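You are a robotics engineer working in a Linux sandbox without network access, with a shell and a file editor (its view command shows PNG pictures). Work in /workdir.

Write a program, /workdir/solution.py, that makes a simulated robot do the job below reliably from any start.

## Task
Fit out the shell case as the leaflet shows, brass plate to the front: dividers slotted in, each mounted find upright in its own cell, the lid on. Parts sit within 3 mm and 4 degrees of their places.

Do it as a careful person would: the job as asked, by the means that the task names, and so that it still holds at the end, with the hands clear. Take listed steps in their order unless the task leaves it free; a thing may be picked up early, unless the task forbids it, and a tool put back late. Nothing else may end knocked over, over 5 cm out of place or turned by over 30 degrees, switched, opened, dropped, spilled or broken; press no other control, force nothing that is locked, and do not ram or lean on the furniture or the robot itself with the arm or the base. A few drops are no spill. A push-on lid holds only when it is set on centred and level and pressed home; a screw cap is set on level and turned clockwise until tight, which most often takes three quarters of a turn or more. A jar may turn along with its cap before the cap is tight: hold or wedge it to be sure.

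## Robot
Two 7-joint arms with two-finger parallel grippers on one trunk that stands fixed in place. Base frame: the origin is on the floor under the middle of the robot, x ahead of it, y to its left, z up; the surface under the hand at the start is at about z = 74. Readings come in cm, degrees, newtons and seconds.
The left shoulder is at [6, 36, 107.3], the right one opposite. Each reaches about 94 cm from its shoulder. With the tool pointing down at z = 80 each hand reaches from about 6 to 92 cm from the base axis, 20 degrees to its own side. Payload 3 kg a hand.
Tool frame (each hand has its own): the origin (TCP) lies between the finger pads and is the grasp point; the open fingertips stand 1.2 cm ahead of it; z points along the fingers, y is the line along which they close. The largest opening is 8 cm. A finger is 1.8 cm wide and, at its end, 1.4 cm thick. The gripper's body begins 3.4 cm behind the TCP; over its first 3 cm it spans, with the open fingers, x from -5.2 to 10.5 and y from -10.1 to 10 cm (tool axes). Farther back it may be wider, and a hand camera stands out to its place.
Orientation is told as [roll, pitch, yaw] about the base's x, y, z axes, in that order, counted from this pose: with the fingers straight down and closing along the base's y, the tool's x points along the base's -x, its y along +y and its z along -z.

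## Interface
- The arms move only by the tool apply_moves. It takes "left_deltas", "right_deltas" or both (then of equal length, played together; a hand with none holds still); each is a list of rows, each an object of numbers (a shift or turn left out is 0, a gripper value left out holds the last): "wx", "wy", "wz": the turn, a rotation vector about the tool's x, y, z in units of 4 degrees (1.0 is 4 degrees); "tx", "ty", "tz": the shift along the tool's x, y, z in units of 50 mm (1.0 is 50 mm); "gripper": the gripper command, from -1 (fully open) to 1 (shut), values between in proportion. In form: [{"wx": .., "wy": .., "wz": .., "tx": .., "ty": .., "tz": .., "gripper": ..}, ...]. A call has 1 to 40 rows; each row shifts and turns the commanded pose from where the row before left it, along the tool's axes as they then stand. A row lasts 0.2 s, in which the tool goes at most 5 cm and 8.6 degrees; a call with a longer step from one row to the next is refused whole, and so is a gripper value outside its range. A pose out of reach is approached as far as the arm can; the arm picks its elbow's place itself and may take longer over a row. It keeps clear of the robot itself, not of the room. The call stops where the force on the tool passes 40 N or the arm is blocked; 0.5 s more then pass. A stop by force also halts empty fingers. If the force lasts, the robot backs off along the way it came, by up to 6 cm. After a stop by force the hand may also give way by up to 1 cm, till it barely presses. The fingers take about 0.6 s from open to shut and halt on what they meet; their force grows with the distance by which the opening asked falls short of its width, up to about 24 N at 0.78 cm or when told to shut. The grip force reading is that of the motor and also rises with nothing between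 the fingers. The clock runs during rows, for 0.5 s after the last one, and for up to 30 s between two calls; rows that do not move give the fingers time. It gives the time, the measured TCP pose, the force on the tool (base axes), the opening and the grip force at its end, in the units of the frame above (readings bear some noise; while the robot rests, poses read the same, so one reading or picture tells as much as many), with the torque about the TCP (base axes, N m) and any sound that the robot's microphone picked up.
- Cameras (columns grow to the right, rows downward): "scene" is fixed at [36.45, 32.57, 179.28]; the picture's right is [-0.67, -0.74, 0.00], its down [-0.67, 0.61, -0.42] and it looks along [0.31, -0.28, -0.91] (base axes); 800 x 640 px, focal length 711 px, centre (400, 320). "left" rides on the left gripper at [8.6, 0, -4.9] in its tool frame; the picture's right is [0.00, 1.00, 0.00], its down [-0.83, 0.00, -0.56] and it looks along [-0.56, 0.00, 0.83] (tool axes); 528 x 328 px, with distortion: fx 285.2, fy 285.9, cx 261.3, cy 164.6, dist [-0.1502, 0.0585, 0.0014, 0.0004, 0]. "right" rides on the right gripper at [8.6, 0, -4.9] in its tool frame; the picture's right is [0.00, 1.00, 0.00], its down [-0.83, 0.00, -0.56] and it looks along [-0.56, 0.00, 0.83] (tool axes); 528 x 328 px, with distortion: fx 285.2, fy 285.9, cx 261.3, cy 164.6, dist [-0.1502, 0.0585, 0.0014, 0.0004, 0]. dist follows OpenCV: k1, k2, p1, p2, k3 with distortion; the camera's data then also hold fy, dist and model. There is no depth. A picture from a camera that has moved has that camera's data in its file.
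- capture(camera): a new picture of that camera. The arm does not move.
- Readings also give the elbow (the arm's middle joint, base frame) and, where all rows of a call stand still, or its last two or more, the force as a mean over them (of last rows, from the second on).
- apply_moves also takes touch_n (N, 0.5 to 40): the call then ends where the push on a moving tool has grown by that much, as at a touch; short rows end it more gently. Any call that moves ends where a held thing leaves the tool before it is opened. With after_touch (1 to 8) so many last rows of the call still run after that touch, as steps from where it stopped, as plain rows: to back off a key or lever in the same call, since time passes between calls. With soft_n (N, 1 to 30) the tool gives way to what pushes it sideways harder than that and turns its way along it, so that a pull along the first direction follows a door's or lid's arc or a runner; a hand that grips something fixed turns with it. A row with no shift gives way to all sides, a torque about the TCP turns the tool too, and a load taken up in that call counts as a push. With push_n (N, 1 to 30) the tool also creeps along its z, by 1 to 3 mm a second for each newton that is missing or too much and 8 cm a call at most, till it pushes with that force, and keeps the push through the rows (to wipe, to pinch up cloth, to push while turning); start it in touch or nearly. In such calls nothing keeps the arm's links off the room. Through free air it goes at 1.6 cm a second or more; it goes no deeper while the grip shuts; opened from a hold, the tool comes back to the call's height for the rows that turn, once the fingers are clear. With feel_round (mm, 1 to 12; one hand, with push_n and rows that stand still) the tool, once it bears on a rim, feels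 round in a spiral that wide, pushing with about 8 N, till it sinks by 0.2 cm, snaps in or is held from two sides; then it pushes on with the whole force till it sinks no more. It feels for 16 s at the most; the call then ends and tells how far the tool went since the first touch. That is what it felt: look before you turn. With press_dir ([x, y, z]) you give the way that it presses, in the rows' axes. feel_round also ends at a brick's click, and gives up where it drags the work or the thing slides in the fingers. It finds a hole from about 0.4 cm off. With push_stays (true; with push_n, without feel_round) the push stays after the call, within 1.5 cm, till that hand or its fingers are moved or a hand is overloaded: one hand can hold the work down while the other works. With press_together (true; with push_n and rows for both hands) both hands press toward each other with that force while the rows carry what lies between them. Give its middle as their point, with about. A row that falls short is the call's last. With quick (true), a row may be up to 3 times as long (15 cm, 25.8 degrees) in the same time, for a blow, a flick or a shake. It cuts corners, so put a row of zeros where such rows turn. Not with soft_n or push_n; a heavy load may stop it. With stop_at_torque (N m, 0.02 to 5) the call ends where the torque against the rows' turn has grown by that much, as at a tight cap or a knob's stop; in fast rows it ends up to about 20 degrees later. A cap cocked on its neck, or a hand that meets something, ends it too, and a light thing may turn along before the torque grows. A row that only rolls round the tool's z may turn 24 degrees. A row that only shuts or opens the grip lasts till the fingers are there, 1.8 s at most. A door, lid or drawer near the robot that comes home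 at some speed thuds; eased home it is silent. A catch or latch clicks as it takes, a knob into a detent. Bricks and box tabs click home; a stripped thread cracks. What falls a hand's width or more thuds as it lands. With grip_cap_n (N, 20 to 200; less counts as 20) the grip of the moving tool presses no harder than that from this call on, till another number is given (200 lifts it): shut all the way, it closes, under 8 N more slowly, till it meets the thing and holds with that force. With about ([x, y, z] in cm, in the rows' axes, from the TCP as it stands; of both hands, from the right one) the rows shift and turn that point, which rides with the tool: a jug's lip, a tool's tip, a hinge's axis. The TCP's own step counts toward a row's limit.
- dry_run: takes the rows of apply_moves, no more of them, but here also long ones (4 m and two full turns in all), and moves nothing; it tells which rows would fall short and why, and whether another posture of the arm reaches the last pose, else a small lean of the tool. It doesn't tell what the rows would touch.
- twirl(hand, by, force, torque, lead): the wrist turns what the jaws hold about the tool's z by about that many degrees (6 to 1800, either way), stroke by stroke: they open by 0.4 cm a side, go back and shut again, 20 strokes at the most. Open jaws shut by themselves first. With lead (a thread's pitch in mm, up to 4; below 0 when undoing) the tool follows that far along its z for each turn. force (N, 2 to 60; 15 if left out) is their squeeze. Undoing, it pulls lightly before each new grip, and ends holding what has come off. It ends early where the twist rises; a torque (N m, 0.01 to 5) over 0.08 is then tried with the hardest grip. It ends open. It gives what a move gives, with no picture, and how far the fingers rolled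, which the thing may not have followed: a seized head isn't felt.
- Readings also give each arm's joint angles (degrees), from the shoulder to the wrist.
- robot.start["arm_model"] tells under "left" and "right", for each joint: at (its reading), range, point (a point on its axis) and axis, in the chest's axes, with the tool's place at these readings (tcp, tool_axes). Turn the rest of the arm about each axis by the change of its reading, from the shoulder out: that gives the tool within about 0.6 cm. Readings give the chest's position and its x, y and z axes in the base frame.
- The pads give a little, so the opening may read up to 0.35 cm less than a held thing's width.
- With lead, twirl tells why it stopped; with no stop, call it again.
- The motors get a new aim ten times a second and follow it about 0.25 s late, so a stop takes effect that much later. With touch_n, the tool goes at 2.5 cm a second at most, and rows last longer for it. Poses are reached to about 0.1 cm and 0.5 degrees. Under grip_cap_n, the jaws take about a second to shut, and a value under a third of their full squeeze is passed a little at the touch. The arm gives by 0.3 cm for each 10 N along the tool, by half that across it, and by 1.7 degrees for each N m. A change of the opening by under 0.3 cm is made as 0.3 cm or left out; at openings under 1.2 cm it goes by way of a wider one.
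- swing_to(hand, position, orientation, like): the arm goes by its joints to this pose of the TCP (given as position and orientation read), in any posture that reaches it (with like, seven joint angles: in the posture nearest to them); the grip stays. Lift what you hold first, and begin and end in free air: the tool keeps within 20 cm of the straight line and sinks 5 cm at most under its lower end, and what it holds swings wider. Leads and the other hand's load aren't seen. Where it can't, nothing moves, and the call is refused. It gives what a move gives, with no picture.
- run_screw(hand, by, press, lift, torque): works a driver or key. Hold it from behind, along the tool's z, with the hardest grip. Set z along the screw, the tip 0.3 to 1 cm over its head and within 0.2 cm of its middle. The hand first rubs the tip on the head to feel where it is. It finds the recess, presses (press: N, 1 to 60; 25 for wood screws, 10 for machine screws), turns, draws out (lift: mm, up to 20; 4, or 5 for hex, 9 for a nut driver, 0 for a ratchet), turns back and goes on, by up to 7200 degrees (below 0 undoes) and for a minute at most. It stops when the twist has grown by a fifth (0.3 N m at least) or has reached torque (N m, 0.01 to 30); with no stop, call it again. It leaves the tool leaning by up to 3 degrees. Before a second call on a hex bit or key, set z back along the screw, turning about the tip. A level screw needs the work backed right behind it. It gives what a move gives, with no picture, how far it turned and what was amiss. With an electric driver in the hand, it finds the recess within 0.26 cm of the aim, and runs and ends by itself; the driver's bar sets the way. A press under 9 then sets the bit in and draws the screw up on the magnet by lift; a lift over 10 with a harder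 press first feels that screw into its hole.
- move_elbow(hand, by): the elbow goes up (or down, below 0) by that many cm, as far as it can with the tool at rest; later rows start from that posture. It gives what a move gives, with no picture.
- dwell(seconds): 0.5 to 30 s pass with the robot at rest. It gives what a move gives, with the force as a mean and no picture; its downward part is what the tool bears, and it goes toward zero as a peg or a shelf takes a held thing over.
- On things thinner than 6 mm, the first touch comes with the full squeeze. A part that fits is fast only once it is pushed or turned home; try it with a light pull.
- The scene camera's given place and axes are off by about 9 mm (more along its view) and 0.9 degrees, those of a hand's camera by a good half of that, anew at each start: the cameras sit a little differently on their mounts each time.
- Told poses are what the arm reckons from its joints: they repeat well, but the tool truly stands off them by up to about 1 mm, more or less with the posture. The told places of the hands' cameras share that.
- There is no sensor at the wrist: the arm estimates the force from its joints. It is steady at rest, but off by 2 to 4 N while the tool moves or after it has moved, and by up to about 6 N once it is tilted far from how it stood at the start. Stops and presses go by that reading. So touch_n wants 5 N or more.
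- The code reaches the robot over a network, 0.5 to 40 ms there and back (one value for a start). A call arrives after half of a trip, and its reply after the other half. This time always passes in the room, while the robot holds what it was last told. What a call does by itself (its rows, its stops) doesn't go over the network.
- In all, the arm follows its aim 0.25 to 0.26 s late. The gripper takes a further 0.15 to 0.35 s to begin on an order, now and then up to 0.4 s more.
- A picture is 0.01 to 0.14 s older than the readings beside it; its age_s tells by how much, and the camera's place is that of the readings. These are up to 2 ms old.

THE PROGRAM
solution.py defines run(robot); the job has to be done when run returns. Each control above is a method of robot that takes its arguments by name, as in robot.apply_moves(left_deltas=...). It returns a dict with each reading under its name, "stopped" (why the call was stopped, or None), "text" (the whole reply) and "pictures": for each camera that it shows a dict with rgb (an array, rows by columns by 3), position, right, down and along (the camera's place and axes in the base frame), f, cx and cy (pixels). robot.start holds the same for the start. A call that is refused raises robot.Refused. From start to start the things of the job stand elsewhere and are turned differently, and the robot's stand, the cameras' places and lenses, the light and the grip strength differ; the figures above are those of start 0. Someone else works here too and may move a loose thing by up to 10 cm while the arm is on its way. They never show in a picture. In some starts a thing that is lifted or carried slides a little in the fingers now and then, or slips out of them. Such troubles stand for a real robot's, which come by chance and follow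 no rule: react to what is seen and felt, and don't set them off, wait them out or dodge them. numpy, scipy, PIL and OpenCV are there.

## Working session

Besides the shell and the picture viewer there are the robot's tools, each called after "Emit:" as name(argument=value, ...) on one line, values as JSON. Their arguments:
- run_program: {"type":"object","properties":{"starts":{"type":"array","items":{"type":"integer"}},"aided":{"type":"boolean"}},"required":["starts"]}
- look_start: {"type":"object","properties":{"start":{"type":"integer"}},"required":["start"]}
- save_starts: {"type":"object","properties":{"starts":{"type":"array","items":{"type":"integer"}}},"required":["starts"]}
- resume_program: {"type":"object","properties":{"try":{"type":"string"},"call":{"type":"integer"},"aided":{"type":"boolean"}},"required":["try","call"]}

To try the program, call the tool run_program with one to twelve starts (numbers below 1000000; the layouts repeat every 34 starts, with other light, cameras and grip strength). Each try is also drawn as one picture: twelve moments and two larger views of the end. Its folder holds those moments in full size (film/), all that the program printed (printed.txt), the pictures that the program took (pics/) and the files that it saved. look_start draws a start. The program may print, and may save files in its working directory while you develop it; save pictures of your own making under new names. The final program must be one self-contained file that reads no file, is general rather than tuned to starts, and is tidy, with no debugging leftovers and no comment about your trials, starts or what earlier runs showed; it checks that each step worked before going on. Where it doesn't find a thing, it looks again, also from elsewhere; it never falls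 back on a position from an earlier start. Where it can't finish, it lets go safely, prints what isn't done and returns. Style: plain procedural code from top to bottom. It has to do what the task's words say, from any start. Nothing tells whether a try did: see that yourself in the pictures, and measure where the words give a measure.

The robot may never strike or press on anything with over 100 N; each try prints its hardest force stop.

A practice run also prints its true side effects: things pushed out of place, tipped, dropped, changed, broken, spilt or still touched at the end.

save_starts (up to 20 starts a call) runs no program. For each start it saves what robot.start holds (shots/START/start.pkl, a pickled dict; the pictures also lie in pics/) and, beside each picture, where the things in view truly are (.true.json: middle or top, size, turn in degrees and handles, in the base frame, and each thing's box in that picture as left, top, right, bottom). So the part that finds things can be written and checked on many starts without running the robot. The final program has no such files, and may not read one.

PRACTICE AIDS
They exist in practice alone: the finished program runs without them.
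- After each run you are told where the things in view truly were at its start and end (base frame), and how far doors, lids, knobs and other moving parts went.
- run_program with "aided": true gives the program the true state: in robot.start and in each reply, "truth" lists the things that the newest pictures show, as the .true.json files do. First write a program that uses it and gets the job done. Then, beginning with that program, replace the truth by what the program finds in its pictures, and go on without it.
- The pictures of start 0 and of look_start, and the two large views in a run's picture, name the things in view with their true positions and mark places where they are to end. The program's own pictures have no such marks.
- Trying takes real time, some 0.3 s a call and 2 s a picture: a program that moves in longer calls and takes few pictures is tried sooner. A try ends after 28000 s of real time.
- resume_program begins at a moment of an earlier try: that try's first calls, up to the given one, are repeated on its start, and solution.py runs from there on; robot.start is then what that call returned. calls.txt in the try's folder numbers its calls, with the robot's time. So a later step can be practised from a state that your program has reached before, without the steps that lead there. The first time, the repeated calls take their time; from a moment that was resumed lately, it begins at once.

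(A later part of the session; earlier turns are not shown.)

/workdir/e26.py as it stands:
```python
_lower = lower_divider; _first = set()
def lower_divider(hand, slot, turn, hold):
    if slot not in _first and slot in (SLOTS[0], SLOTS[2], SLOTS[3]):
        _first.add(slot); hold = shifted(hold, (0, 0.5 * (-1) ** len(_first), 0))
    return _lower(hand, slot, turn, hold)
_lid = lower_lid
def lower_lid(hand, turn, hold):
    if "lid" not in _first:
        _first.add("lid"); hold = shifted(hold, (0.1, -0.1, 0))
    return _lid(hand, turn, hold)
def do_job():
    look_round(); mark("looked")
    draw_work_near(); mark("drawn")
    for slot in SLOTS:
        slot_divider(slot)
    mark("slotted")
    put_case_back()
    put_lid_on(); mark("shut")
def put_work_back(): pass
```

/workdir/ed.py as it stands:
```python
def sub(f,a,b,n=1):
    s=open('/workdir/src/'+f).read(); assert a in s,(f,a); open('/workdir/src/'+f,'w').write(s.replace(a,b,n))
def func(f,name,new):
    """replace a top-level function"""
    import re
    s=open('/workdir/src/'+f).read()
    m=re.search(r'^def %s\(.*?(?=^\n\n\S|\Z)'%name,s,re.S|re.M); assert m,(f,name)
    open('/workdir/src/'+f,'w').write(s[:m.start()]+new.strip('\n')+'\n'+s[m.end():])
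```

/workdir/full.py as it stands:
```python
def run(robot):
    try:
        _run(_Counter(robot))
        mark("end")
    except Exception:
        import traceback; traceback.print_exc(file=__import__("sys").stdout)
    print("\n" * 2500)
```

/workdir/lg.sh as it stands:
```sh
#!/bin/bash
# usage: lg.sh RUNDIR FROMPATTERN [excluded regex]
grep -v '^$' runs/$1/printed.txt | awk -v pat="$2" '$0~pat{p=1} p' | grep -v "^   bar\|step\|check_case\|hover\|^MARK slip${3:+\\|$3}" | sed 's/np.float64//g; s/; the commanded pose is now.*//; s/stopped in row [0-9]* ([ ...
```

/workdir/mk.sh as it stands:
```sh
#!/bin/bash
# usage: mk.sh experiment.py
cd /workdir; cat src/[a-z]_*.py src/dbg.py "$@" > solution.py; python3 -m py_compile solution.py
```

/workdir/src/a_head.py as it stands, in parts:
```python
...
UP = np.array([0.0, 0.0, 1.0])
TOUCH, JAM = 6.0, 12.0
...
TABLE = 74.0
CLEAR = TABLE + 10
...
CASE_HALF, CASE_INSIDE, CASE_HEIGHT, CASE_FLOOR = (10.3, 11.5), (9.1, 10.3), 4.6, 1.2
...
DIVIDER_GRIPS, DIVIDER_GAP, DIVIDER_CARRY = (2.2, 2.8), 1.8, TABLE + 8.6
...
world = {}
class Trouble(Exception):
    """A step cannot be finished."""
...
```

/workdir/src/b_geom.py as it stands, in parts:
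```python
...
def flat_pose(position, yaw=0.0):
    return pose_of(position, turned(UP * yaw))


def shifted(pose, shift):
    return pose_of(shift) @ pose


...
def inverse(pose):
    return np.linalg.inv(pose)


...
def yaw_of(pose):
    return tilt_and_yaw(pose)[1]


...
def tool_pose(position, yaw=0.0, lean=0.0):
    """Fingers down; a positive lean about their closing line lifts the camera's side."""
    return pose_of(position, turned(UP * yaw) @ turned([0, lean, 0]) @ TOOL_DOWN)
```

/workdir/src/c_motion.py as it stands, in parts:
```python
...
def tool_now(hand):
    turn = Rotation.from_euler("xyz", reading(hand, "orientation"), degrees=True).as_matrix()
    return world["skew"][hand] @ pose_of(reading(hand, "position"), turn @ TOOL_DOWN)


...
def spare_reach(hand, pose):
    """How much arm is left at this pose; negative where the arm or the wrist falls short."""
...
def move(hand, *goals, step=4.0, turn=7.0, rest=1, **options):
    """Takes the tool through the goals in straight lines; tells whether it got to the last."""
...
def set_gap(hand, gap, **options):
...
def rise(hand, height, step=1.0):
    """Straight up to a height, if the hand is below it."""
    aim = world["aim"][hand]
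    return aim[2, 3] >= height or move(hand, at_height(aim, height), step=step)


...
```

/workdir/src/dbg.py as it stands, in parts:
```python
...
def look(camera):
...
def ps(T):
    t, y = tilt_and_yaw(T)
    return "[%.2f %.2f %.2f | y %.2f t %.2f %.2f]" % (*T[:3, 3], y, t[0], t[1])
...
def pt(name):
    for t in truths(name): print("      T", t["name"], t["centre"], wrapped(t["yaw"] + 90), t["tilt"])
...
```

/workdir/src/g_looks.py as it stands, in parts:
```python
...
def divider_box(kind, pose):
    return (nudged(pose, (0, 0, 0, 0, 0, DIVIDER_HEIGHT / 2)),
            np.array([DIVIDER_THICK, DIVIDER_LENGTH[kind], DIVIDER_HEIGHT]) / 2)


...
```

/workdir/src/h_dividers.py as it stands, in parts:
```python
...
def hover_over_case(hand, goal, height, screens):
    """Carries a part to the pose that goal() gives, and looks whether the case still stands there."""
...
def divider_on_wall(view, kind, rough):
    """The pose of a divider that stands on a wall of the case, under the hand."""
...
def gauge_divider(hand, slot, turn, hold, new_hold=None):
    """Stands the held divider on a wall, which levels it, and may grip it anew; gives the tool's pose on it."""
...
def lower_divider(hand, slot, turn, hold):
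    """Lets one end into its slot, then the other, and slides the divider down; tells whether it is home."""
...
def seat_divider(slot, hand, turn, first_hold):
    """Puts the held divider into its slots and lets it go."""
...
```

```bash
cd /workdir && cat src/c_motion.py src/dbg.py; ls runs | tail; W=200 ./lg.sh runs/048_start49 "divider" "XXXX" | head -70
```

```text
# ---------------------------------------------------------------- moving the arms

def reading(hand, name):
    return world["reply"][f"{hand}_{name}"]


def tool_now(hand):
    turn = Rotation.from_euler("xyz", reading(hand, "orientation"), degrees=True).as_matrix()
    return world["skew"][hand] @ pose_of(reading(hand, "position"), turn @ TOOL_DOWN)


def bearing(hand, position):
    return heading(np.asarray(position) - SHOULDER[hand])


def tool_angles(hand, pose):
    """Tilt and yaw of the tool, the yaw counted the way that the wrist can turn."""
    tilt, yaw = tilt_and_yaw(pose[:3, :3] @ TOOL_DOWN)
    middle = bearing(hand, pose[:3, 3]) - SIDE[hand] * WRIST_MIDDLE
    return tilt, middle + wrapped(yaw - middle)


def spare_reach(hand, pose):
    """How much arm is left at this pose; negative where the arm or the wrist falls short."""
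    middle = bearing(hand, pose[:3, 3]) - SIDE[hand] * WRIST_MIDDLE
    if abs(tool_angles(hand, pose)[1] - middle) > WRIST_SWING:
        return -99.0
    axis = pose[:3, 2]
    flange = pose[:3, 3] - WRIST_BACK * axis - SHOULDER[hand]
    along = flange @ axis
    across = np.linalg.norm(flange - along * axis) - WRIST_ASIDE
    return ARM_LENGTH - np.hypot(along, across)


def way_between(hand, start, end, step, turn):
    """Evenly spaced poses from start (left out) to end; a lean turns along with the tool."""
    (tilt0, yaw0), (tilt1, yaw1) = tool_angles(hand, start), tool_angles(hand, end)
    lean0, lean1 = tilt0 @ turned(UP * yaw0), tilt1 @ turned(UP * yaw1)
    shift = end[:3, 3] - start[:3, 3]
    angle = np.hypot(np.linalg.norm(lean1 - lean0), yaw1 - yaw0)
    count = int(np.ceil(max(np.linalg.norm(shift) / step, angle / turn, 1)))
    return [pose_of(start[:3, 3] + part * shift,
                    turned(UP * (yaw0 + part * (yaw1 - yaw0))) @ turned(lean0 + part * (lean1 - lean0)) @ TOOL_DOWN)
            for part in np.arange(1, count + 1) / count]


def send(hand, rows, **options):
    world["reply"] = world["robot"].apply_moves(**{f"{hand}_deltas": rows}, **options)
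    return world["reply"]["stopped"]


def move(hand, *goals, step=4.0, turn=7.0, rest=1, **options):
    """Takes the tool through the goals in straight lines; tells whether it got to the last."""
    way = [world["aim"][hand]]
    for goal in goals:
        way += way_between(hand, way[-1], goal, step, turn)
    way += [way[-1]] * rest
    for first in range(0, len(way) - 1, 40):
        part = way[first:first + 41]
        steps = [inverse(a) @ b for a, b in zip(part, part[1:])]
        rows = [dict(zip(("wx", "wy", "wz", "tx", "ty", "tz"),
                         np.r_[turn_vector(s) / 4, s[:3, 3] / 5].round(6).tolist())) for s in steps]
        stopped = send(hand, rows, **options)
        distance, angle = apart(part[-1], tool_now(hand))
        short = bool(stopped) or distance > 1.0 or angle > 3
        world["aim"][hand] = tool_now(hand) if short else part[-1]
        if world["holding"] == hand and reading(hand, "finger_gap") < 0.15:
            world["holding"] = None
            dbg_slip(hand)
            raise Slipped(tool_now(hand))
        if short:
            return False
    return True


def settle(hand, goal, within=0.05, tries=4):
    """Corrects what the joints leave over at a goal."""
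    for _ in range(tries):
        now = tool_now(hand)
        distance, angle = apart(now, goal)
        if distance < within and angle < 6 * within:
            return
        error = inverse(now) @ goal
        move(hand, nudged(world["aim"][hand], 0.6 * np.r_[turn_vector(error), error[:3, 3]]))


def set_gap(hand, gap, **options):
    send(hand, [{"gripper": float(1 - 2 * gap / MAX_GAP)}] * 3, **options)
    if gap == 0 or world["holding"] == hand:
        world["holding"] = hand if gap == 0 else None
    if gap == 0 and tool_now(hand)[2, 3] < CLEAR:
        world["gripped at"] = tool_now(hand)
    return reading(hand, "finger_gap")


def creep(hand, goal, step=0.3, turn=0.5):
    """Goes on in short steps, each making up for the last one's error; False at a touch."""
    planned = tool_now(hand)
    for target in way_between(hand, planned, goal, step, turn):
        error = inverse(tool_now(hand)) @ planned
        if error[2, 3] > 0.25:
            return False
        aim = nudged(world["aim"][hand] @ inverse(planned) @ target, 0.8 * np.r_[turn_vector(error), error[:3, 3]])
        if not move(hand, aim, touch_n=TOUCH):
            return False
        planned = target
    return True


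def rise(hand, height, step=1.0):
    """Straight up to a height, if the hand is below it."""
    aim = world["aim"][hand]
    return aim[2, 3] >= height or move(hand, at_height(aim, height), step=step)


def park(hand):
    """Takes a hand out of the way, and its arm back to the posture that it began with."""
    robot, place = world["robot"], (42.0, SIDE[hand] * 40.0, 100.0)
    if apart(world["aim"][hand], tool_pose(place))[0] > 2:
        rise(hand, CLEAR + 10, step=3)
        try:
            world["reply"] = robot.swing_to(hand=hand, position=list(place), orientation=[0, 0, 0],
                                            like=robot.start[f"{hand}_joint angles"])
            world["aim"][hand] = tool_now(hand)
            if world["reply"]["stopped"]: print("EVENT swing", hand, world["reply"]["stopped"])
        except robot.Refused as refusal:
            print("EVENT refused", hand, ps(tool_now(hand)), refusal)
            move(hand, tool_pose(place))


def travel(hand, goal, height=CLEAR, step=4.0):
    """Up, over and down to a goal, with the other hand out of the way."""
    park(OTHER[hand])
    if world["holding"] != hand and SIDE[hand] * reading(hand, "elbow")[1] > ELBOW_OUT:
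        park(hand)
    start = world["aim"][hand]
    way = [at_height(pose, height) for pose in (start, goal) if pose[2, 3] < height - 0.01]
    return move(hand, *way, goal, step=step, rest=3)


def put_back(hand):
    """Sets what a hand holds down where it was gripped."""
    travel(hand, at_height(world["gripped at"], CLEAR), step=2)
    move(hand, shifted(world["gripped at"], -0.3 * UP), step=0.3, touch_n=TOUCH)
    set_gap(hand, reading(hand, "finger_gap") + 0.8)
    rise(hand, CLEAR)


def nearer_hand(point):
    return "left" if point[1] > 0 else "right"



# ---- development shim
import pickle as _pk, base64 as _b64, zlib as _zl
_n = [0]; _calls = [0]
class _Counter:
    def __init__(self, robot): self._r = robot
    def __getattr__(self, k):
        f = getattr(self._r, k)
        if not callable(f) or isinstance(f, type): return f
        def g(*a, **kw):
            _calls[0] += 1
            return f(*a, **kw)
        return g
def _keep(): return {k: x for k, x in world.items() if k not in ("robot", "reply")}
def look(camera):
    r = world["robot"].capture(camera=camera)
    picture = r["pictures"][camera]
    v = view_of(picture, camera) if camera == "scene" else view_of(picture, camera, tool_now(camera), reading(camera, "finger_gap"))
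    _n[0] += 1
    v["n"] = _n[0]
    world["truth"] = r.get("truth")
    _pk.dump(dict(picture=picture, camera=camera, tool=v["tool"], gap=v["gap"], world=_keep(), time=world["reply"]["time"], call=_calls[0]), open("v%03d.pkl" % _n[0], "wb"))
    return v
def mark(tag):
    print("MARK", tag, "call", _calls[0], "t=%.0f" % world["reply"]["time"])
    _pk.dump(dict(world=_keep(), call=_calls[0]), open("m_%s.pkl" % tag.replace(" ", "_"), "wb"))
np.set_printoptions(precision=2, suppress=True, linewidth=160)
def ps(T):
    t, y = tilt_and_yaw(T)
    return "[%.2f %.2f %.2f | y %.2f t %.2f %.2f]" % (*T[:3, 3], y, t[0], t[1])
def st(h, tag=""):
    print("  ", tag, h, "t=%.0f" % world["reply"]["time"], ps(tool_now(h) @ pose_of((0, 0, 0), TOOL_DOWN)), "F", reading(h, "wrist_force"), "gap", reading(h, "finger_gap"), reading(h, "grasp_force"), (world["reply"]["stopped"] or "")[:60], [v for k, v in world["reply"].items() if "sound" in k or "heard" in k] or "")
def truths(name, src=None):
    return [t for t in (src or world.get("truth") or []) if name in t["name"]]
def pt(name):
    for t in truths(name): print("      T", t["name"], t["centre"], wrapped(t["yaw"] + 90), t["tilt"])
def begin(robot, state=None):
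    world.update(robot=_Counter(robot), reply=robot.start, mount={c: np.zeros(6) for c in ("left", "right", "scene")}, gains={c: np.ones(3, np.float32) for c in ("left", "right", "scene")}, skew={c: np.eye(4) for c in ("left", "right", "scene")},
                 boards={}, finds={}, holding=None, shut=False, stock={"long":"left","short":"right"}, lid=flat_pose((0,0,0)), placed=[], slotted=[], taken={"long":0,"short":0}, loose={"long":[],"short":[]}, drawn={"case": 0, "left": 0, "right": 0}, tag="")
    world["aim"] = {h: tool_now(h) for h in SIDE}
    if state:
        d = _pk.loads(_zl.decompress(_b64.b64decode(state))); world.update(d["world"]); _calls[0] = d["call"]
_send = send
def send(hand, rows, **options):
    stopped = _send(hand, rows, **options)
    r = world["reply"]
    snd = [str(v) for k, v in r.items() if ("sound" in k or "heard" in k) and v]
    snd += [l[:120] for l in r["text"].splitlines() if any(w in l.lower() for w in ("thud", "sound", "microph", "heard"))]
    if (stopped and "changed by as much" not in stopped) or snd:
        print("EVENT call", _calls[0], "t=%.0f" % r["time"], hand, ps(tool_now(hand) @ pose_of((0, 0, 0), TOOL_DOWN)), "gap", reading(hand, "finger_gap"), (stopped or "")[:150], snd)
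    return stopped
_run = run
_slips = [0]
def dbg_slip(hand):
    at = tool_now(hand)[:3, 3]
    world["robot"].dwell(seconds=1); v = look("scene")
    T = sorted(world.get("truth") or [], key=lambda t: np.hypot(*(np.array(t["centre"]) - at)[:2]))
    T = [t for t in T if "board" not in t["name"] and "shell case" not in t["name"]]
    _slips[0] += 1
    print("EVENT slip", _slips[0], "view", v["n"], at, "; ".join("%s %s y%d t%d" % (t["name"].replace("mounted ", ""), t["centre"], wrapped(t["yaw"] + 90), t["tilt"]) for t in T[:2]))
    mark("slip%d" % _slips[0])
_inject = dict(rng=None, left=0, at=None, held=0.0, p=0.0, span=(0, 20))
_send2 = send
def send(hand, rows, **options):
    """practice only: lets the held part go at a random moment"""
    J = _inject
    if J["rng"] is None or world["holding"] != hand or "gripper" in rows[0]:
        if world["holding"] is None: J["at"] = None
        return _send2(hand, rows, **options)
    if J["at"] is None:
        J["at"] = J["rng"].integers(*J["span"]) if J["left"] > 0 and J["rng"].random() < J["p"] else 10 ** 6
    if J["at"] >= len(rows):
        J["at"] -= len(rows)
        return _send2(hand, rows, **options)
    k = J["at"]; J["left"] -= 1; J["at"] = None
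    gap = reading(hand, "finger_gap") + 0.45
    rows = [dict(r) for r in rows[:k + 4]]
    rows[k]["gripper"] = float(1 - 2 * gap / MAX_GAP)
    world["reply"] = world["robot"].apply_moves(**{f"{hand}_deltas": rows + [{"tx": 0.0}] * 4})
    world["reply"] = world["robot"].apply_moves(**{f"{hand}_deltas": [{"gripper": 1.0}] * 3})
    print("EVENT injected", hand, ps(tool_now(hand) @ pose_of((0, 0, 0), TOOL_DOWN)), "gap", reading(hand, "finger_gap"))
    if reading(hand, "finger_gap") > 0.15: J["at"] = 10 ** 6
    return "injected"
_send3 = send
_elb = {"left": 52, "right": 52}
def send(hand, rows, **options):
    s = _send3(hand, rows, **options)
    e = SIDE[hand] * reading(hand, "elbow")[1]
    if e > _elb[hand] + 2:
        _elb[hand] = e; print("EVENT elbow", hand, reading(hand, "elbow"), reading(hand, "joint angles"), reading(hand, "position"))
    return s
046_start42
047_start40
047_start41
047_start44
047_start45
047_start46
047_start49
048_start45
048_start46
048_start49grep: runs/runs/048_start49/printed.txt: No such file or directory
```

```bash
cd /workdir && W=170 ./lg.sh 048_start49 "divider" "XXXX" | head -60; echo; W=170 ./lg.sh 048_start46 "divider" "XXXX" | head -80
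```

```text
divider ('long', (3.1, 0.0), 0.0) left merit 0.26 [80.04 44.70 74.80 | y -179.61 t 0.00 0.00] 2.2 180
   gripped left t=174 [79.85 48.36 76.95 | y -89.92 t -0.10 0.10] [1.0, -0.1, 0.5] gap 0.39 22.7  
   on wall [0.04 -0.15 -0.05 | y -0.02 t -0.00 -0.30]
   held 25 [0.01 -0.00 0.00 | y -0.29 t 0.00 0.00] 0.62 [0.   0.   0.18 0.03 0.   0.  ]
      T long divider [68.4, 15.1, 78.2] 0.0 10
      T long divider [84.7, 44.7, 76.1] 0.0 0
   on wall [-0.19 0.02 0.80 | y 1.07 t 0.30 -0.09]
   held 29 [-0.02 -0.02 0.00 | y -0.20 t 0.00 0.00] 0.6 [0.   0.   0.16 0.02 0.01 0.  ]
   held 30 [-0.12 0.48 0.00 | y -0.72 t 0.00 0.00] 0.37 [0.   0.   0.3  0.05 0.01 0.  ]
   regripped left t=224 [55.70 17.80 80.83 | y -90.02 t 0.30 0.10] [1.2, -1.2, 0.1] gap 0.37 23.1  
      T long divider [67.7, 14.3, 78.2] 0.0 9
      T long divider [84.7, 44.7, 76.1] 0.0 0
   on wall [-0.31 -0.12 0.50 | y 0.85 t 0.29 0.40]
   held 36 [0.01 -0.20 0.00 | y -0.15 t 0.00 0.00] 0.59 [0.   0.   0.19 0.03 0.01 0.  ]
   held 37 [-0.06 0.65 0.00 | y -0.54 t 0.00 0.00] 0.32 [0.   0.   0.37 0.06 0.01 0.  ]
   regripped left t=273 [55.16 17.39 80.78 | y -90.62 t 0.10 -0.10] [2.9, -0.3, 1.7] gap 0.39 23.0  
      T long divider [67.1, 14.3, 78.2] -1.0 9
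      T long divider [84.7, 44.7, 76.1] 0.0 0
   on wall [-0.25 -0.09 0.82 | y 0.62 t 0.40 0.20]
   held 43 [0.00 -0.00 0.00 | y -0.25 t 0.00 0.00] 0.4 [0.   0.   0.17 0.03 0.5  0.  ]
   held 44 [-0.07 -0.06 0.00 | y -0.95 t 0.00 0.00] 0.44 [0.   0.   0.11 0.02 0.01 0.  ]
   regripped left t=325 [54.62 17.82 80.93 | y -91.62 t 0.20 -0.11] [4.5, -1.5, 1.7] gap 0.32 23.0  
      T long divider [66.6, 13.9, 78.8] -2.0 6
      T long divider [84.7, 44.7, 76.1] 0.0 0
   on wall [-0.28 0.02 1.08 | y 0.24 t 0.30 0.50]
   held 48 [-0.10 0.04 0.00 | y 0.02 t 0.00 0.00] 0.54 [0.   0.   0.13 0.02 0.01 0.  ]
   held 49 [0.00 0.33 0.00 | y -0.22 t 0.00 0.00] 0.53 [0.   0.   0.13 0.02 0.01 0.  ]
   regripped left t=351 [54.00 17.14 80.81 | y -91.32 t 0.20 -0.00] [-1.4, -1.8, 1.1] gap 0.35 23.4  
      T long divider [66.0, 14.3, 78.2] -2.0 10
      T long divider [84.7, 44.7, 76.1] 0.0 0
Stopped: a long divider does not go into its slots. Not fitted: a long divider, a long divider, a short divider, a short divider, the pink scallop, the green sea glass, t
MARK end call 267 t=377

divider ('long', (3.1, 0.0), 0.0) left merit 0.36 [79.44 34.77 74.80 | y 177.92 t 0.00 0.00] 2.2 180
   gripped left t=182 [79.59 38.40 77.00 | y -91.98 t 0.20 0.09] [-1.5, 1.7, -1.5] gap 0.35 38.8  
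   on wall [0.00 0.11 -0.01 | y -0.17 t -0.10 -0.20]
   held 25 [-0.00 -0.02 0.00 | y 0.05 t 0.00 0.00] 1.0 [0.   0.   0.25 0.04 0.01 0.  ]
      T long divider [72.9, 5.1, 78.3] 0.0 9
      T long divider [84.2, 34.6, 76.1] -2.0 0
   on wall [-0.16 0.02 1.20 | y 0.22 t 0.40 -0.20]
   held 29 [0.08 0.27 0.00 | y 0.60 t 0.00 0.00] 0.58 [0.   0.   0.18 0.03 0.01 0.  ]
   held 30 [-0.05 -0.25 0.00 | y -0.67 t 0.00 0.00] 0.58 [0.   0.   0.12 0.02 0.01 0.  ]
   regripped left t=236 [60.03 8.11 80.80 | y -90.38 t -0.10 0.10] [-0.3, 1.3, -0.4] gap 0.35 39.4  
   slot 1.69 best 1.84
   score 1.89 ['2.95', '0.14']
FALLEN 32 [72.60 4.27 76.54 | y -0.83 t 0.01 0.10]
      T long divider [72.5, 4.2, 76.5] -1.0 0
      T long divider [84.2, 34.6, 76.1] -2.0 0
RESULT divider [0.13 0.00 0.04 | y 0.00 t 0.01 0.10]
divider ('long', (-3.1, 0.0), 0.0) left merit 0.35 [84.32 34.56 74.80 | y 178.07 t 0.00 0.00] 2.2 180
   gripped left t=309 [84.35 38.21 77.05 | y -91.98 t 0.09 -0.20] [-0.5, 2.2, -0.4] gap 0.35 39.4  
   on wall [0.10 0.06 0.04 | y -0.25 t -0.20 -0.20]
   held 38 [-0.01 -0.00 0.00 | y 0.10 t 0.00 0.00] 1.0 [0.   0.   0.22 0.03 0.01 0.  ]
   slot 1.68 best 1.91
   score 1.91 ['2.45', '0.19']
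FALLEN 40 [66.31 4.07 76.54 | y -0.88 t 0.03 4.67]
      T long divider [72.6, 4.2, 76.5] -1.0 0
      T long divider [66.4, 4.3, 76.5] -1.0 0
RESULT divider [-0.08 -0.27 0.04 | y 0.05 t -0.05 4.67]
divider ('short', (0.0, 3.5), 90.0) right merit 0.35 [78.82 -23.52 74.80 | y -179.64 t 0.00 0.00] 2.2 180
   gripped right t=398 [78.78 -21.67 77.05 | y -89.62 t -0.10 -0.00] [1.9, -0.9, -0.2] gap 0.35 38.4  
   on wall [-0.11 0.13 0.32 | y 0.08 t 0.40 -0.10]
   held 46 [0.11 -0.08 0.00 | y -0.05 t 0.00 0.00] 0.58 [0.   0.   0.17 0.02 0.01 0.  ]
      T short divider [70.0, 7.9, 79.3] 89.0 4
      T short divider [83.7, -23.5, 76.1] 0.0 0
   on wall [-0.02 -0.17 -0.10 | y -0.11 t -0.50 0.00]
   held 50 [0.13 0.06 0.00 | y 0.14 t 0.00 0.00] 0.59 [0.   0.   0.17 0.02 0.01 0.  ]
   held 51 [-0.00 0.01 0.00 | y 0.04 t 0.00 0.00] 0.56 [0.   0.   0.14 0.02 0.01 0.  ]
   regripped right t=453 [67.22 -6.70 80.79 | y -1.12 t -0.00 -0.10] [1.1, 0.0, -0.1] gap 0.35 38.6  
   slot 1.38 best 1.43
   score 1.58 ['0.58', '1.46']
FALLEN 53 [69.36 7.83 76.53 | y 89.24 t 0.11 0.00]
      T short divider [69.5, 7.8, 76.5] 89.0 0
      T short divider [83.7, -23.5, 76.1] 0.0 0
RESULT divider [0.03 0.00 0.03 | y -0.01 t 0.01 -0.11]
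divider ('short', (0.0, -3.5), 90.0) right merit 0.35 [83.68 -23.44 74.80 | y 0.13 t 0.00 0.00] 2.2 0
   gripped right t=536 [83.60 -25.24 77.02 | y 90.38 t 0.00 0.00] [0.8, 0.8, 1.0] gap 0.35 38.8  
   on wall [0.06 0.05 0.05 | y 0.06 t 0.10 -0.30]
   held 59 [0.03 0.02 0.00 | y -0.13 t 0.00 0.00] 0.6 [0.   0.   0.17 0.02 0.01 0.  ]
      T short divider [69.5, 7.8, 76.5] 89.0 0
      T short divider [69.9, 0.8, 78.5] 89.0 10
   on wall [-0.11 -0.04 -0.11 | y 0.29 t 0.30 -0.40]
   held 63 [0.12 0.01 0.00 | y 0.05 t 0.00 0.00] 0.6 [0.   0.   0.18 0.02 0.01 0.  ]
   held 64 [0.07 0.01 0.00 | y 0.02 t 0.00 0.00] 0.53 [0.   0.   0.14 0.02 0.01 0.  ]
   regripped right t=593 [71.02 -6.50 80.81 | y 179.48 t -0.10 -0.10] [1.2, 1.1, -0.1] gap 0.35 38.9  
   slot 1.40 best 1.41
   score 1.60 ['0.69', '1.37']
FALLEN 66 [69.33 0.85 76.57 | y 89.25 t 0.13 0.01]
      T short divider [69.5, 7.8, 76.5] 89.0 0
      T short divider [69.4, 0.9, 76.5] 89.0 0
RESULT divider [0.04 0.00 0.07 | y 0.01 t 0.01 -0.13]
MARK slotted call 461 t=646
   shoved left t=665 [63.32 4.40 77.39 | y -0.38 t -0.00 -0.50] [-6.1, 3.9, 1.0] gap 6.99 0.0  
case slid [74.52 4.31 74.00 | y -0.36 t 0.00 0.00] {'case': (3.7864722394957084), 'left': (6.756396071135498), 'right': (8.82133578564489)}
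lid at [-10.20 30.91 -3.20 | y -1.69 t -0.05 -0.19]
      T glazed case lid [64.6, 35.3, 76.5] -2.0 0
   gripped left t=688 [64.51 35.38 77.86 | y -133.60 t 15.94 -15.31] [-1.8, 4.4, 1.3] gap 1.73 38.8  
   held 73 [-0.06 -0.12 0.00 | y -0.59 t 0.46 -0.15] 0.71 [0.52 0.29 0.18 0.05 0.02 0.05]
      T glazed case lid [74.6, 4.5, 82.8] -1.0 0
   held 74 [-0.02 0.07 0.00 | y 0.07 t 0.02 -0.13] 0.71 [0.45 0.31 0.2  0.04 0.02 0.04]
      T glazed case lid [74.7, 4.6, 81.0] -1.0 0
   lid down 0 [0.01 0.02 0.40 | y 0.15 t -0.07 -0.29] left t=706 [74.74 4.39 81.44 | y -131.56 t 15.91 -14.61] [-0.9, 2.9, -0.1] gap 1.73 39.0 STOP changed  
   lid down 0.1 [0.02 0.00 0.03 | y -0.07 t 0.01 0.26] left t=711 [74.78 4.37 81.07 | y -131.86 t 15.93 -14.14] [-1.8, 3.1, -3.1] gap 1.73 38.6 STOP changed  
lid at [0.09 -0.08 0.04 | y -0.04 t -0.03 -0.34]
MARK shut call 504 t=721
MARK end call 505 t=725
```

```bash
cd /workdir && cp -r src src_bak_048 && cat > /tmp/p1.py <<'EOF'
from ed import *
f='src/h_dividers.py'
func(f,'gauge_divider','''def gauge_divider(hand, slot, turn, hold, height):
    """Stands the held divider on a wall, which levels it, and gives the tool's pose on it."""
    kind, place, yaw = slot

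    def on_wall():
        middle = np.sign(place) * np.add(CASE_HALF, CASE_INSIDE) / 2
        tops = [world["case"] @ flat_pose((*side * middle, CASE_HEIGHT), yaw + turn) for side in (-1, 1)]
        return max(tops, key=lambda top: spare_reach(hand, top @ hold)) @ hold

    hover_over_case(hand, on_wall, height, lambda tool: [divider_box(kind, tool @ inverse(hold))])
    move(hand, shifted(on_wall(), 0.3 * UP), step=0.3, touch_n=TOUCH)
    move(hand, shifted(on_wall(), -1.2 * UP), step=0.1, touch_n=TOUCH)
    rough = tool_now(hand) @ inverse(tool_pose((0, *hold[1:3, 3]), 90)); print("   on wall", ps(inverse(on_wall() @ inverse(hold)) @ rough))
    pose = divider_on_wall(look(hand), kind, flat_pose((*rough[:2, 3], TABLE + CASE_HEIGHT), yaw_of(rough)))
    hold = inverse(pose) @ tool_now(hand)
    rise(hand, tool_now(hand)[2, 3] + 0.8, step=0.4)
    return hold
''')
func(f,'seat_divider','''def seat_divider(slot, hand, turn, hold):
    """Puts the held divider into its slots and lets it go; one that missed them hangs askew and is carried higher."""
    height = DIVIDER_CARRY
    for along in (0, 0, 0.25, -0.25, 0.5, -0.5):
        hold = gauge_divider(hand, slot, turn, hold, height)
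        if lower_divider(hand, slot, turn, shifted(hold, (0, along, 0))):
            set_gap(hand, DIVIDER_GAP)
            rise(hand, CLEAR, step=0.5)
            return
        look(hand); pt(slot[0])
        height = DIVIDER_CARRY + 4
        rise(hand, height, step=0.3)
    raise Trouble(f"a {slot[0]} divider does not go into its slots")
''')
EOF
PYTHONPATH=. python3 /tmp/p1.py && grep -n "gauge_divider" src/*.py && ./mk.sh e26.py full.py
```

```text
Traceback (most recent call last):
  File "/tmp/p1.py", line 3, in <module>
    func(f,'gauge_divider','''def gauge_divider(hand, slot, turn, hold, height):
    ~~~~^^^^^^^^^^^^^^^^^^^^^^^^^^^^^^^^^^^^^^^^^^^^^^^^^^^^^^^^^^^^^^^^^^^^^^^^
  File "/workdir/ed.py", line 6, in func
    s=open('/workdir/src/'+f).read()
      ~~~~^^^^^^^^^^^^^^^^^^^
FileNotFoundError: [Errno 2] No such file or directory: '/workdir/src/src/h_dividers.py'
```

Emit:
run_program(starts=[45,46,49,41], aided=true)

```text
start 45: the program ran to its end; ended at 925 s after 652 calls; force stops 0; side effects: case shell2 on the floor; picture: runs/049_start45/film.png
truly, at the start (base frame, cm): long divider middle [81.5, 28.2, 76.1], turned -87.0 degrees; short divider middle [82.6, -28.5, 76.1], turned -90.0 degrees; long divider middle [86.3, 28.5, 76.1], turned -87.0 degrees; short divider middle [87.4, -28.5, 76.1], turned -90.0 degrees; mounted pink scallop middle [68.3, -36.3, 75.8], turned -90.0 degrees; mounted green sea glass middle [54.9, -20.4, 75.4], turned -163.0 degrees; mounted white sand dollar middle [77.9, -31.0, 75.7], turned -128.0 degrees; mounted brown cockle middle [55.0, -42.6, 75.5], turned -33.0 degrees; mounted orange starfish middle [78.7, -15.7, 75.8], turned -160.0 degrees; mounted purple scallop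 middle [60.5, -34.4, 75.8], turned 112.0 degrees; mounted blue sea glass middle [77.2, -37.9, 75.6], turned -58.0 degrees; mounted beige whelk middle [68.3, -20.7, 76.1], turned -44.0 degrees; mounted yellow cockle middle [68.3, -28.5, 75.9], turned -113.0 degrees; glazed case lid middle [66.5, 25.3, 76.5], turned 168.0 degrees; shell case middle [73.8, -0.5, 76.3], turned -90.0 degrees; case lid board middle [71.8, 27.7, 74.8], turned -87.0 degrees
truly, at the end (base frame, cm): long divider middle [66.6, -0.6, 76.5], turned 90.0 degrees; short divider middle [69.7, 3.0, 76.5], turned 0.0 degrees; long divider middle [72.8, -0.6, 76.5], turned -90.0 degrees; short divider middle [69.8, -4.1, 76.5], turned 0.0 degrees; mounted pink scallop middle [65.3, -36.3, 75.8], turned -90.0 degrees; mounted green sea glass middle [22.2, -11.8, 0.8], turned 69.0 degrees; mounted white sand dollar middle [74.8, -30.9, 75.7], turned -127.0 degrees; mounted brown cockle middle [53.1, -43.1, 75.5], turned 1.0 degrees; mounted orange starfish middle [75.5, -15.7, 75.8], turned -160.0 degrees; mounted purple scallop middle [57.5, -34.5, 75.8], turned 112.0 degrees; mounted blue sea glass middle [74.2, -37.9, 75.6], turned -57.0 degrees; mounted beige whelk middle [65.2, -20.7, 76.1], turned -44.0 degrees; mounted yellow cockle middle [65.2, -28.5, 75.9], turned -113.0 degrees; glazed case lid middle [69.8, -0.5, 79.7], turned 90.0 degrees; mounted shell board middle [69.7, -28.5, 74.8], turned -90.0 degrees; case lid board middle [70.3, 27.7, 74.8], turned -87.0 degrees

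start 46: the program ran to its end; ended at 977 s after 699 calls; force stops 0; side effects: none; picture: runs/049_start46/film.png
truly, at the start (base frame, cm): long divider middle [86.1, 34.6, 76.1], turned -92.0 degrees; short divider middle [87.6, -23.5, 76.1], turned -90.0 degrees; long divider middle [90.9, 34.4, 76.1], turned -92.0 degrees; short divider middle [92.4, -23.5, 76.1], turned -90.0 degrees; mounted pink scallop middle [73.3, -31.3, 75.8], turned -90.0 degrees; mounted green sea glass middle [63.2, -16.4, 75.6], turned 96.0 degrees; mounted white sand dollar middle [82.1, -21.4, 75.7], turned -54.0 degrees; mounted brown cockle middle [63.9, -37.6, 75.6], turned -87.0 degrees; mounted orange starfish middle [82.2, -13.2, 75.8], turned -140.0 degrees; mounted purple scallop middle [61.4, -26.5, 75.8], turned 0.0 degrees; mounted blue sea glass middle [80.8, -31.3, 75.6], turned -67.0 degrees; mounted beige whelk middle [75.4, -12.4, 76.1], turned -79.0 degrees; mounted yellow cockle middle [69.2, -21.6, 75.9], turned -4.0 degrees; glazed case lid middle [71.1, 35.2, 76.5], turned -92.0 degrees; shell case middle [78.8, 4.5, 76.3], turned -90.0 degrees
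truly, at the end (base frame, cm): long divider middle [75.2, 4.9, 76.5], turned -88.0 degrees; short divider middle [72.0, 8.3, 76.5], turned -178.0 degrees; long divider middle [69.0, 4.6, 76.5], turned 92.0 degrees; short divider middle [72.3, 1.3, 76.5], turned -178.0 degrees; mounted pink scallop middle [64.5, -31.2, 75.8], turned -90.0 degrees; mounted green sea glass middle [54.5, -16.3, 75.6], turned 95.0 degrees; mounted white sand dollar middle [73.3, -21.4, 75.7], turned -55.0 degrees; mounted brown cockle middle [59.4, -38.7, 75.1], turned 1.0 degrees; mounted orange starfish middle [73.5, -13.2, 75.8], turned -141.0 degrees; mounted purple scallop middle [52.6, -26.4, 75.8], turned 0.0 degrees; mounted blue sea glass middle [72.0, -31.3, 75.6], turned -67.0 degrees; mounted beige whelk middle [66.7, -12.3, 76.1], turned -80.0 degrees; mounted yellow cockle middle [60.4, -21.5, 75.9], turned -5.0 degrees; glazed case lid middle [72.1, 4.7, 79.7], turned -88.0 degrees; case lid board middle [69.7, 35.3, 74.8], turned -92.0 degrees; mounted shell board middle [68.9, -23.5, 74.8], turned -90.0 degrees

start 49: the program ran to its end; ended at 363 s after 218 calls; force stops 1, the hardest at 40 N; side effects: none; picture: runs/049_start49/film.png
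truly, at the start (base frame, cm): long divider middle [81.7, 44.7, 76.1], turned -89.0 degrees; short divider middle [82.6, -13.5, 76.1], turned -90.0 degrees; long divider middle [86.5, 44.8, 76.1], turned -89.0 degrees; short divider middle [87.4, -13.5, 76.1], turned -90.0 degrees; mounted pink scallop middle [64.0, -22.7, 75.8], turned -159.0 degrees; mounted green sea glass middle [57.3, -4.5, 75.6], turned 175.0 degrees; mounted white sand dollar middle [76.6, -14.5, 75.7], turned 1.0 degrees; mounted brown cockle middle [56.7, -19.8, 75.9], turned 94.0 degrees; mounted orange starfish middle [75.8, -5.7, 75.8], turned -113.0 degrees; mounted purple scallop middle [60.8, -13.5, 75.8], turned -44.0 degrees; mounted blue sea glass middle [71.2, -22.7, 75.6], turned 106.0 degrees; mounted beige whelk middle [68.3, -5.7, 76.1], turned -44.0 degrees; mounted yellow cockle middle [68.3, -13.5, 75.9], turned -113.0 degrees; glazed case lid middle [66.7, 44.6, 76.5], turned -89.0 degrees; shell case middle [73.8, 14.5, 76.3], turned -90.0 degrees; mounted shell board middle [72.8, -13.5, 74.8], turned -90.0 degrees
truly, at the end (base frame, cm): long divider middle [67.6, 13.7, 76.5], turned -90.0 degrees; short divider middle [77.2, -13.5, 76.1], turned -90.0 degrees; long divider middle [84.8, 44.7, 76.1], turned -90.0 degrees; short divider middle [82.0, -13.5, 76.1], turned -90.0 degrees; mounted pink scallop middle [58.6, -22.6, 75.8], turned -159.0 degrees; mounted green sea glass middle [52.0, -4.3, 75.6], turned 174.0 degrees; mounted white sand dollar middle [71.2, -14.5, 75.7], turned 1.0 degrees; mounted brown cockle middle [51.3, -19.7, 75.9], turned 93.0 degrees; mounted orange starfish middle [70.5, -5.7, 75.8], turned -114.0 degrees; mounted purple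 scallop middle [55.4, -13.4, 75.8], turned -44.0 degrees; mounted blue sea glass middle [65.8, -22.6, 75.6], turned 106.0 degrees; mounted beige whelk middle [63.0, -5.6, 76.1], turned -44.0 degrees; mounted yellow cockle middle [62.9, -13.4, 75.9], turned -113.0 degrees; glazed case lid middle [65.0, 44.6, 76.5], turned -90.0 degrees; case lid board middle [70.2, 44.6, 74.8], turned -90.0 degrees; shell case middle [64.5, 13.8, 76.3], turned -90.0 degrees

start 41: the program ran to its end; ended at 394 s after 269 calls; force stops 1, the hardest at 40 N; side effects: none; picture: runs/049_start41/film.png
truly, at the start (base frame, cm): long divider middle [81.0, 34.0, 76.1], turned -90.0 degrees; short divider middle [81.0, -23.9, 76.1], turned -94.0 degrees; long divider middle [85.8, 34.0, 76.1], turned -90.0 degrees; short divider middle [85.7, -24.2, 76.1], turned -94.0 degrees; mounted pink scallop middle [66.2, -30.8, 75.8], turned -94.0 degrees; mounted green sea glass middle [59.1, -11.1, 75.6], turned 178.0 degrees; mounted white sand dollar middle [74.2, -23.5, 75.7], turned -94.0 degrees; mounted brown cockle middle [56.3, -33.6, 75.9], turned -173.0 degrees; mounted orange starfish middle [74.6, -15.7, 75.8], turned -117.0 degrees; mounted purple scallop middle [56.6, -22.7, 75.8], turned 98.0 degrees; mounted blue sea glass middle [76.0, -32.1, 75.6], turned -124.0 degrees; mounted beige whelk middle [68.1, -11.6, 76.1], turned -95.0 degrees; mounted yellow cockle middle [66.7, -23.0, 75.9], turned -117.0 degrees; glazed case lid middle [66.6, 30.8, 76.5], turned -86.0 degrees; mounted shell board middle [71.2, -23.3, 74.8], turned -94.0 degrees; shell case middle [73.8, 4.5, 76.3], turned -90.0 degrees
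truly, at the end (base frame, cm): long divider middle [56.9, 3.4, 77.2], turned -89.0 degrees; short divider middle [79.6, -23.9, 76.1], turned -94.0 degrees; long divider middle [85.1, 34.0, 76.1], turned -90.0 degrees; short divider middle [84.3, -24.2, 76.1], turned -94.0 degrees; mounted pink scallop middle [64.7, -30.7, 75.8], turned -94.0 degrees; mounted green sea glass middle [57.8, -11.0, 75.6], turned 178.0 degrees; mounted white sand dollar middle [72.7, -23.4, 75.7], turned -94.0 degrees; mounted brown cockle middle [54.8, -33.4, 75.9], turned -173.0 degrees; mounted orange starfish middle [73.3, -15.6, 75.8], turned -117.0 degrees; mounted purple scallop middle [55.2, -22.6, 75.8], turned 98.0 degrees; mounted blue sea glass middle [74.6, -32.1, 75.6], turned -124.0 degrees; mounted beige whelk middle [66.8, -11.5, 76.1], turned -95.0 degrees; mounted yellow cockle middle [65.3, -22.9, 75.9], turned -117.0 degrees; glazed case lid middle [65.8, 30.8, 76.5], turned -86.0 degrees; case lid board middle [70.5, 33.9, 74.8], turned -90.0 degrees; mounted shell board middle [69.7, -23.2, 74.8], turned -94.0 degrees
```

```bash
cd /workdir && W=190 ./lg.sh 049_start49 "divider" "XXXX" | head -60; echo; W=190 ./lg.sh 049_start41 "divider" "XXXX" | head -80
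```

```text
divider ('long', (3.1, 0.0), 0.0) left merit 0.26 [80.17 44.62 74.80 | y -179.77 t 0.00 0.00] 2.2 180
   gripped left t=178 [80.08 48.36 76.97 | y -90.15 t 0.10 0.20] [2.0, -2.9, -1.5] gap 0.39 22.8  
   on wall [0.14 0.11 -0.04 | y -0.28 t -0.10 -0.20]
   held 26 [-0.01 0.05 0.00 | y -0.17 t 0.00 0.00] 0.62 [0.   0.   0.18 0.03 0.   0.  ]
EVENT call 128 t=215 left [68.32 18.72 79.77 | y -89.75 t -0.00 0.40] gap 0.39 STOP passed its limit at 40 N (the readings are from after the stop)
      T long divider [68.3, 15.2, 78.2] 0.0 10
      T long divider [84.8, 44.7, 76.1] 0.0 0
   on wall [-0.21 -0.09 0.87 | y 0.69 t 0.30 0.00]
   held 30 [-0.03 0.04 0.00 | y -0.06 t 0.00 0.00] 0.6 [0.   0.   0.16 0.02 0.01 0.  ]
   held 31 [-0.05 0.50 0.00 | y -0.76 t 0.00 0.00] 0.39 [0.   0.   0.18 0.03 0.01 0.  ]
   regripped left t=233 [55.80 17.79 80.78 | y -89.85 t 0.10 0.10] [1.2, -1.5, -1.7] gap 0.39 23.1  
   slot 1.56 best 1.92
   score 1.92 ['2.60', '0.17']
FALLEN 35 [67.68 13.59 76.58 | y 0.67 t 0.12 5.46]
      T long divider [67.6, 13.7, 76.5] 0.0 0
      T long divider [84.8, 44.7, 76.1] 0.0 0
RESULT divider [-0.10 -0.21 0.09 | y 0.23 t 0.16 5.46]
Stopped: a long divider is nowhere to be seen. Not fitted: a long divider, a short divider, a short divider, the pink scallop, the green sea glass, the white sand dollar, the brown cockle, t
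MARK end call 218 t=363

divider ('long', (3.1, 0.0), 0.0) left merit 0.36 [80.27 34.04 74.80 | y -179.70 t 0.00 0.00] 2.2 180
   gripped left t=169 [80.26 37.67 77.00 | y -89.93 t 0.10 0.10] [0.3, -2.0, -2.4] gap 0.37 41.9  
   on wall [0.21 0.02 0.01 | y -0.19 t -0.10 -0.30]
   held 25 [-0.06 0.02 0.00 | y -0.01 t 0.00 0.00] 1.0 [0.   0.   0.2  0.03 0.01 0.  ]
      T long divider [68.3, 5.2, 78.2] 0.0 10
      T long divider [85.1, 34.0, 76.1] 0.0 0
   on wall [-0.19 -0.04 0.85 | y 0.22 t -0.20 -0.40]
   held 29 [-0.01 0.26 0.00 | y 0.81 t 0.00 0.00] 0.57 [0.   0.   0.24 0.03 0.01 0.  ]
   held 30 [-0.11 -0.55 0.00 | y -1.36 t 0.00 0.00] 0.59 [0.   0.   0.15 0.02 0.01 0.  ]
   regripped left t=223 [55.67 8.51 80.80 | y -90.83 t 0.10 -0.20] [-0.2, -1.1, -1.9] gap 0.31 41.4  
      T long divider [67.8, 3.6, 78.2] 0.0 9
      T long divider [85.1, 34.0, 76.1] 0.0 0
   on wall [-0.22 0.07 1.10 | y -0.26 t 0.00 0.10]
   held 36 [-0.01 0.38 0.00 | y -0.24 t 0.00 0.00] 0.59 [0.   0.   0.18 0.03 0.01 0.  ]
   held 37 [-0.24 0.00 0.00 | y 1.20 t 0.00 0.00] 0.54 [0.   0.   0.2  0.03 0.01 0.  ]
   regripped left t=274 [55.23 7.25 80.79 | y -89.23 t -0.10 -0.10] [0.1, -2.0, 0.9] gap 0.0 32.0  
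EVENT slip 1 view 38 [55.25  7.3  81.52] long divider [57.2, 3.4, 77.2] y0 t90; green sea glass [57.8, -11.0, 75.6] y-92 t0
   slot -1.75 best 1.44
   score 1.44 ['5.34', '0.51']
FALLEN 39 [56.96 3.09 77.96 | y -4.46 t -0.64 88.80]
      T long divider [57.2, 3.4, 77.2] 0.0 90
      T long divider [85.1, 34.0, 76.1] 0.0 0
   ways [0.24, 0.2, 0.18, 0.14, 0.13, 0.07] tilt 89
   at fallen 0.20 right t=313 [57.06 -6.70 79.84 | y 90.53 t -4.80 -0.04] [-1.0, -0.9, 2.6] gap 3.57 0.2  
EVENT call 214 t=314 right [57.08 -6.75 79.82 | y 90.52 t -4.60 0.26] gap 2.75 STOP passed its limit at 40 N (the readings are from after the stop)
   gripped right t=315 [57.08 -6.74 79.85 | y 90.52 t -4.60 0.26] [-1.0, -0.4, 0.5] gap 2.48 41.8  
   giver 0.08 0.23 right t=336 [67.98 0.28 98.46 | y -179.89 t 44.90 -0.13] [0.5, 1.7, -2.0] gap 2.48 41.6  
   taker 0.11 0.22 left t=344 [54.27 1.49 98.52 | y 0.21 t -44.90 -0.05] [-2.7, 2.9, 1.5] gap 0.0 32.2  
   giver 0.05 0.41 right t=365 [67.96 0.36 98.50 | y 179.87 t 44.90 0.34] [0.2, 1.4, -1.5] gap 2.48 42.4  
   taker 0.06 0.47 left t=372 [54.37 1.52 98.60 | y -0.21 t -44.60 -0.06] [1.7, -1.7, -0.5] gap 0.0 32.5  
Stopped: a long divider cannot be handed over. Not fitted: a long divider, a long divider, a short divider, a short divider, the pink scallop, the green sea glass, the white sand dollar, the
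MARK end call 269 t=394
```

```bash
cd /workdir && sed -i "s#f='src/h_dividers.py'#f='h_dividers.py'#" /tmp/p1.py && PYTHONPATH=. python3 /tmp/p1.py && grep -n "gauge_divider" src/*.py; ls runs/049_start49/*.pkl | tail -12; ls runs/049_start41/*.pkl | tail -8; grep -n "def seek" -A22 src/*.py; grep -n "def spot_dividers" -A32 src/e_parts.py; cat dv.py
```

```text
src/h_dividers.py:111:def gauge_divider(hand, slot, turn, hold, height):
src/h_dividers.py:156:        hold = gauge_divider(hand, slot, turn, hold, height)
runs/049_start49/v039.pkl
runs/049_start49/v040.pkl
runs/049_start49/v041.pkl
runs/049_start49/v042.pkl
runs/049_start49/v043.pkl
runs/049_start49/v044.pkl
runs/049_start49/v045.pkl
runs/049_start49/v046.pkl
runs/049_start49/v047.pkl
runs/049_start49/v048.pkl
runs/049_start49/v049.pkl
runs/049_start49/v050.pkl
runs/049_start41/v036.pkl
runs/049_start41/v037.pkl
runs/049_start41/v038.pkl
runs/049_start41/v039.pkl
runs/049_start41/v040.pkl
runs/049_start41/v041.pkl
runs/049_start41/v042.pkl
runs/049_start41/v043.pkl
src/g_looks.py:37:def seek(what, hand, point, spot, distance=34.0):
src/g_looks.py-38-    """Looks at a point, then round it, then all over the table, till spot(view) finds something."""
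src/g_looks.py-39-    near = [(hand, point + offset) for offset in ((0, 0, 0), (-6, 7, 0), (4, -7, 0))]
src/g_looks.py-40-    for camera, place in near + [(nearer_hand(place), place) for place in table_places(point)]:
src/g_looks.py-41-        found = spot(look_from_afar(camera, place, distance))
src/g_looks.py-42-        if found is not None:
src/g_looks.py-43-            return found
src/g_looks.py-44-    raise Trouble(f"{what} is nowhere to be seen")
src/g_looks.py-45-
src/g_looks.py-46-
src/g_looks.py-47-def case_in(view, otherwise=None):
src/g_looks.py-48-    """The case's pose, if the view shows it well."""
src/g_looks.py-49-    outline = shut_case_outline if world["shut"] else case_outline
src/g_looks.py-50-    view["screens"] = seated_dividers()
src/g_looks.py-51-    fits = [fit_outline([view], world["case"], outline, ON_TABLE, (20, 12, 6, 3, 2))]
src/g_looks.py-52-    if fits[0][1] < 0.7:
src/g_looks.py-53-        fits += [fit_outline([view], rough, outline, ON_TABLE, (20, 12, 6, 3, 2))
src/g_looks.py-54-                 for what, rough in spot_frames(view).items() if what == "case" or world["shut"]]
src/g_looks.py-55-    pose, share, doubt = max(fits, key=lambda fit: fit[1])
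src/g_looks.py-56-    return pose if share > 0.5 and doubt.max() < 0.15 else otherwise
src/g_looks.py-57-
src/g_looks.py-58-
src/g_looks.py-59-def see_case(hand):
import pickle,glob,sys,cv2,numpy as np
def ps(T):
    t, y = tilt_and_yaw(T)
    return "[%.2f %.2f %.2f | y %.2f t %.2f %.2f]" % (*T[:3, 3], y, t[0], t[1])
def lib():
    g={"ps":ps}
    for f in sorted(glob.glob('/workdir/src/[a-z]_*.py')): exec(compile(open(f).read(),f,'exec'),g)
    return g
globals().update({k:v for k,v in lib().items() if not k.startswith('__')})
np.set_printoptions(precision=2, suppress=True, linewidth=160)
def rundir(r): return glob.glob('/workdir/runs/%03d_*'%r)[0] if isinstance(r,int) else r
def getv(r,n):
    d=pickle.load(open('%s/v%03d.pkl'%(rundir(r),n),'rb'))
    world.clear(); world.update(skew={c:np.eye(4) for c in ("left","right","scene")}); world.update(d["world"])
    v=view_of(d['picture'],d['camera'],d['tool'],d['gap']); v['time']=d['time']; return v
def bgr(v): return np.clip(v['image'],0,255).astype(np.uint8)[:,:,::-1].copy()
def ps(T):
    t, y = tilt_and_yaw(T)
    return "[%.2f %.2f %.2f | y %.2f t %.2f %.2f]" % (*T[:3, 3], y, t[0], t[1])
def overlay(v,items,scale=2):
    im=cv2.resize(bgr(v),None,fx=scale,fy=scale,interpolation=cv2.INTER_CUBIC)
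    for pose,outline in items:
        s=find_edges(v,pose,outline,2)
        if not len(s['found']): continue
        u=project(v,carried(pose,s['points'])); m=np.abs(((u-s['pixels'])*s['normals']).sum(1))
        for p,ok in zip(u,s['found']&(m<1.2)):
            cv2.circle(im,tuple(np.round(((p+.5)*scale-.5)*8).astype(int).tolist()),10,(0,255,0) if ok else (0,0,255),-1,cv2.LINE_AA,3)
    return im
def tile(ims,cols,out='/workdir/v/a.png',labels=None):
    h=max(i.shape[0] for i in ims); w=max(i.shape[1] for i in ims)
    ims=[cv2.copyMakeBorder(i,0,h-i.shape[0],0,w-i.shape[1],0) for i in ims]
    for i,l in zip(ims,labels or []): cv2.putText(i,str(l),(4,16),0,0.55,(0,255,255),2)
    while len(ims)%cols: ims.append(np.zeros_like(ims[0]))
    cv2.imwrite(out,np.vstack([np.hstack(ims[i:i+cols]) for i in range(0,len(ims),cols)]))
if __name__=='__main__':
    r=sys.argv[1]; r=int(r) if r.isdigit() else r; sc=float(sys.argv[2]); ns=[int(a) for a in sys.argv[4:]]
    tile([cv2.resize(bgr(getv(r,n)),None,fx=sc,fy=sc,interpolation=cv2.INTER_CUBIC if sc>1 else cv2.INTER_AREA) for n in ns],int(sys.argv[3]),labels=ns)
```

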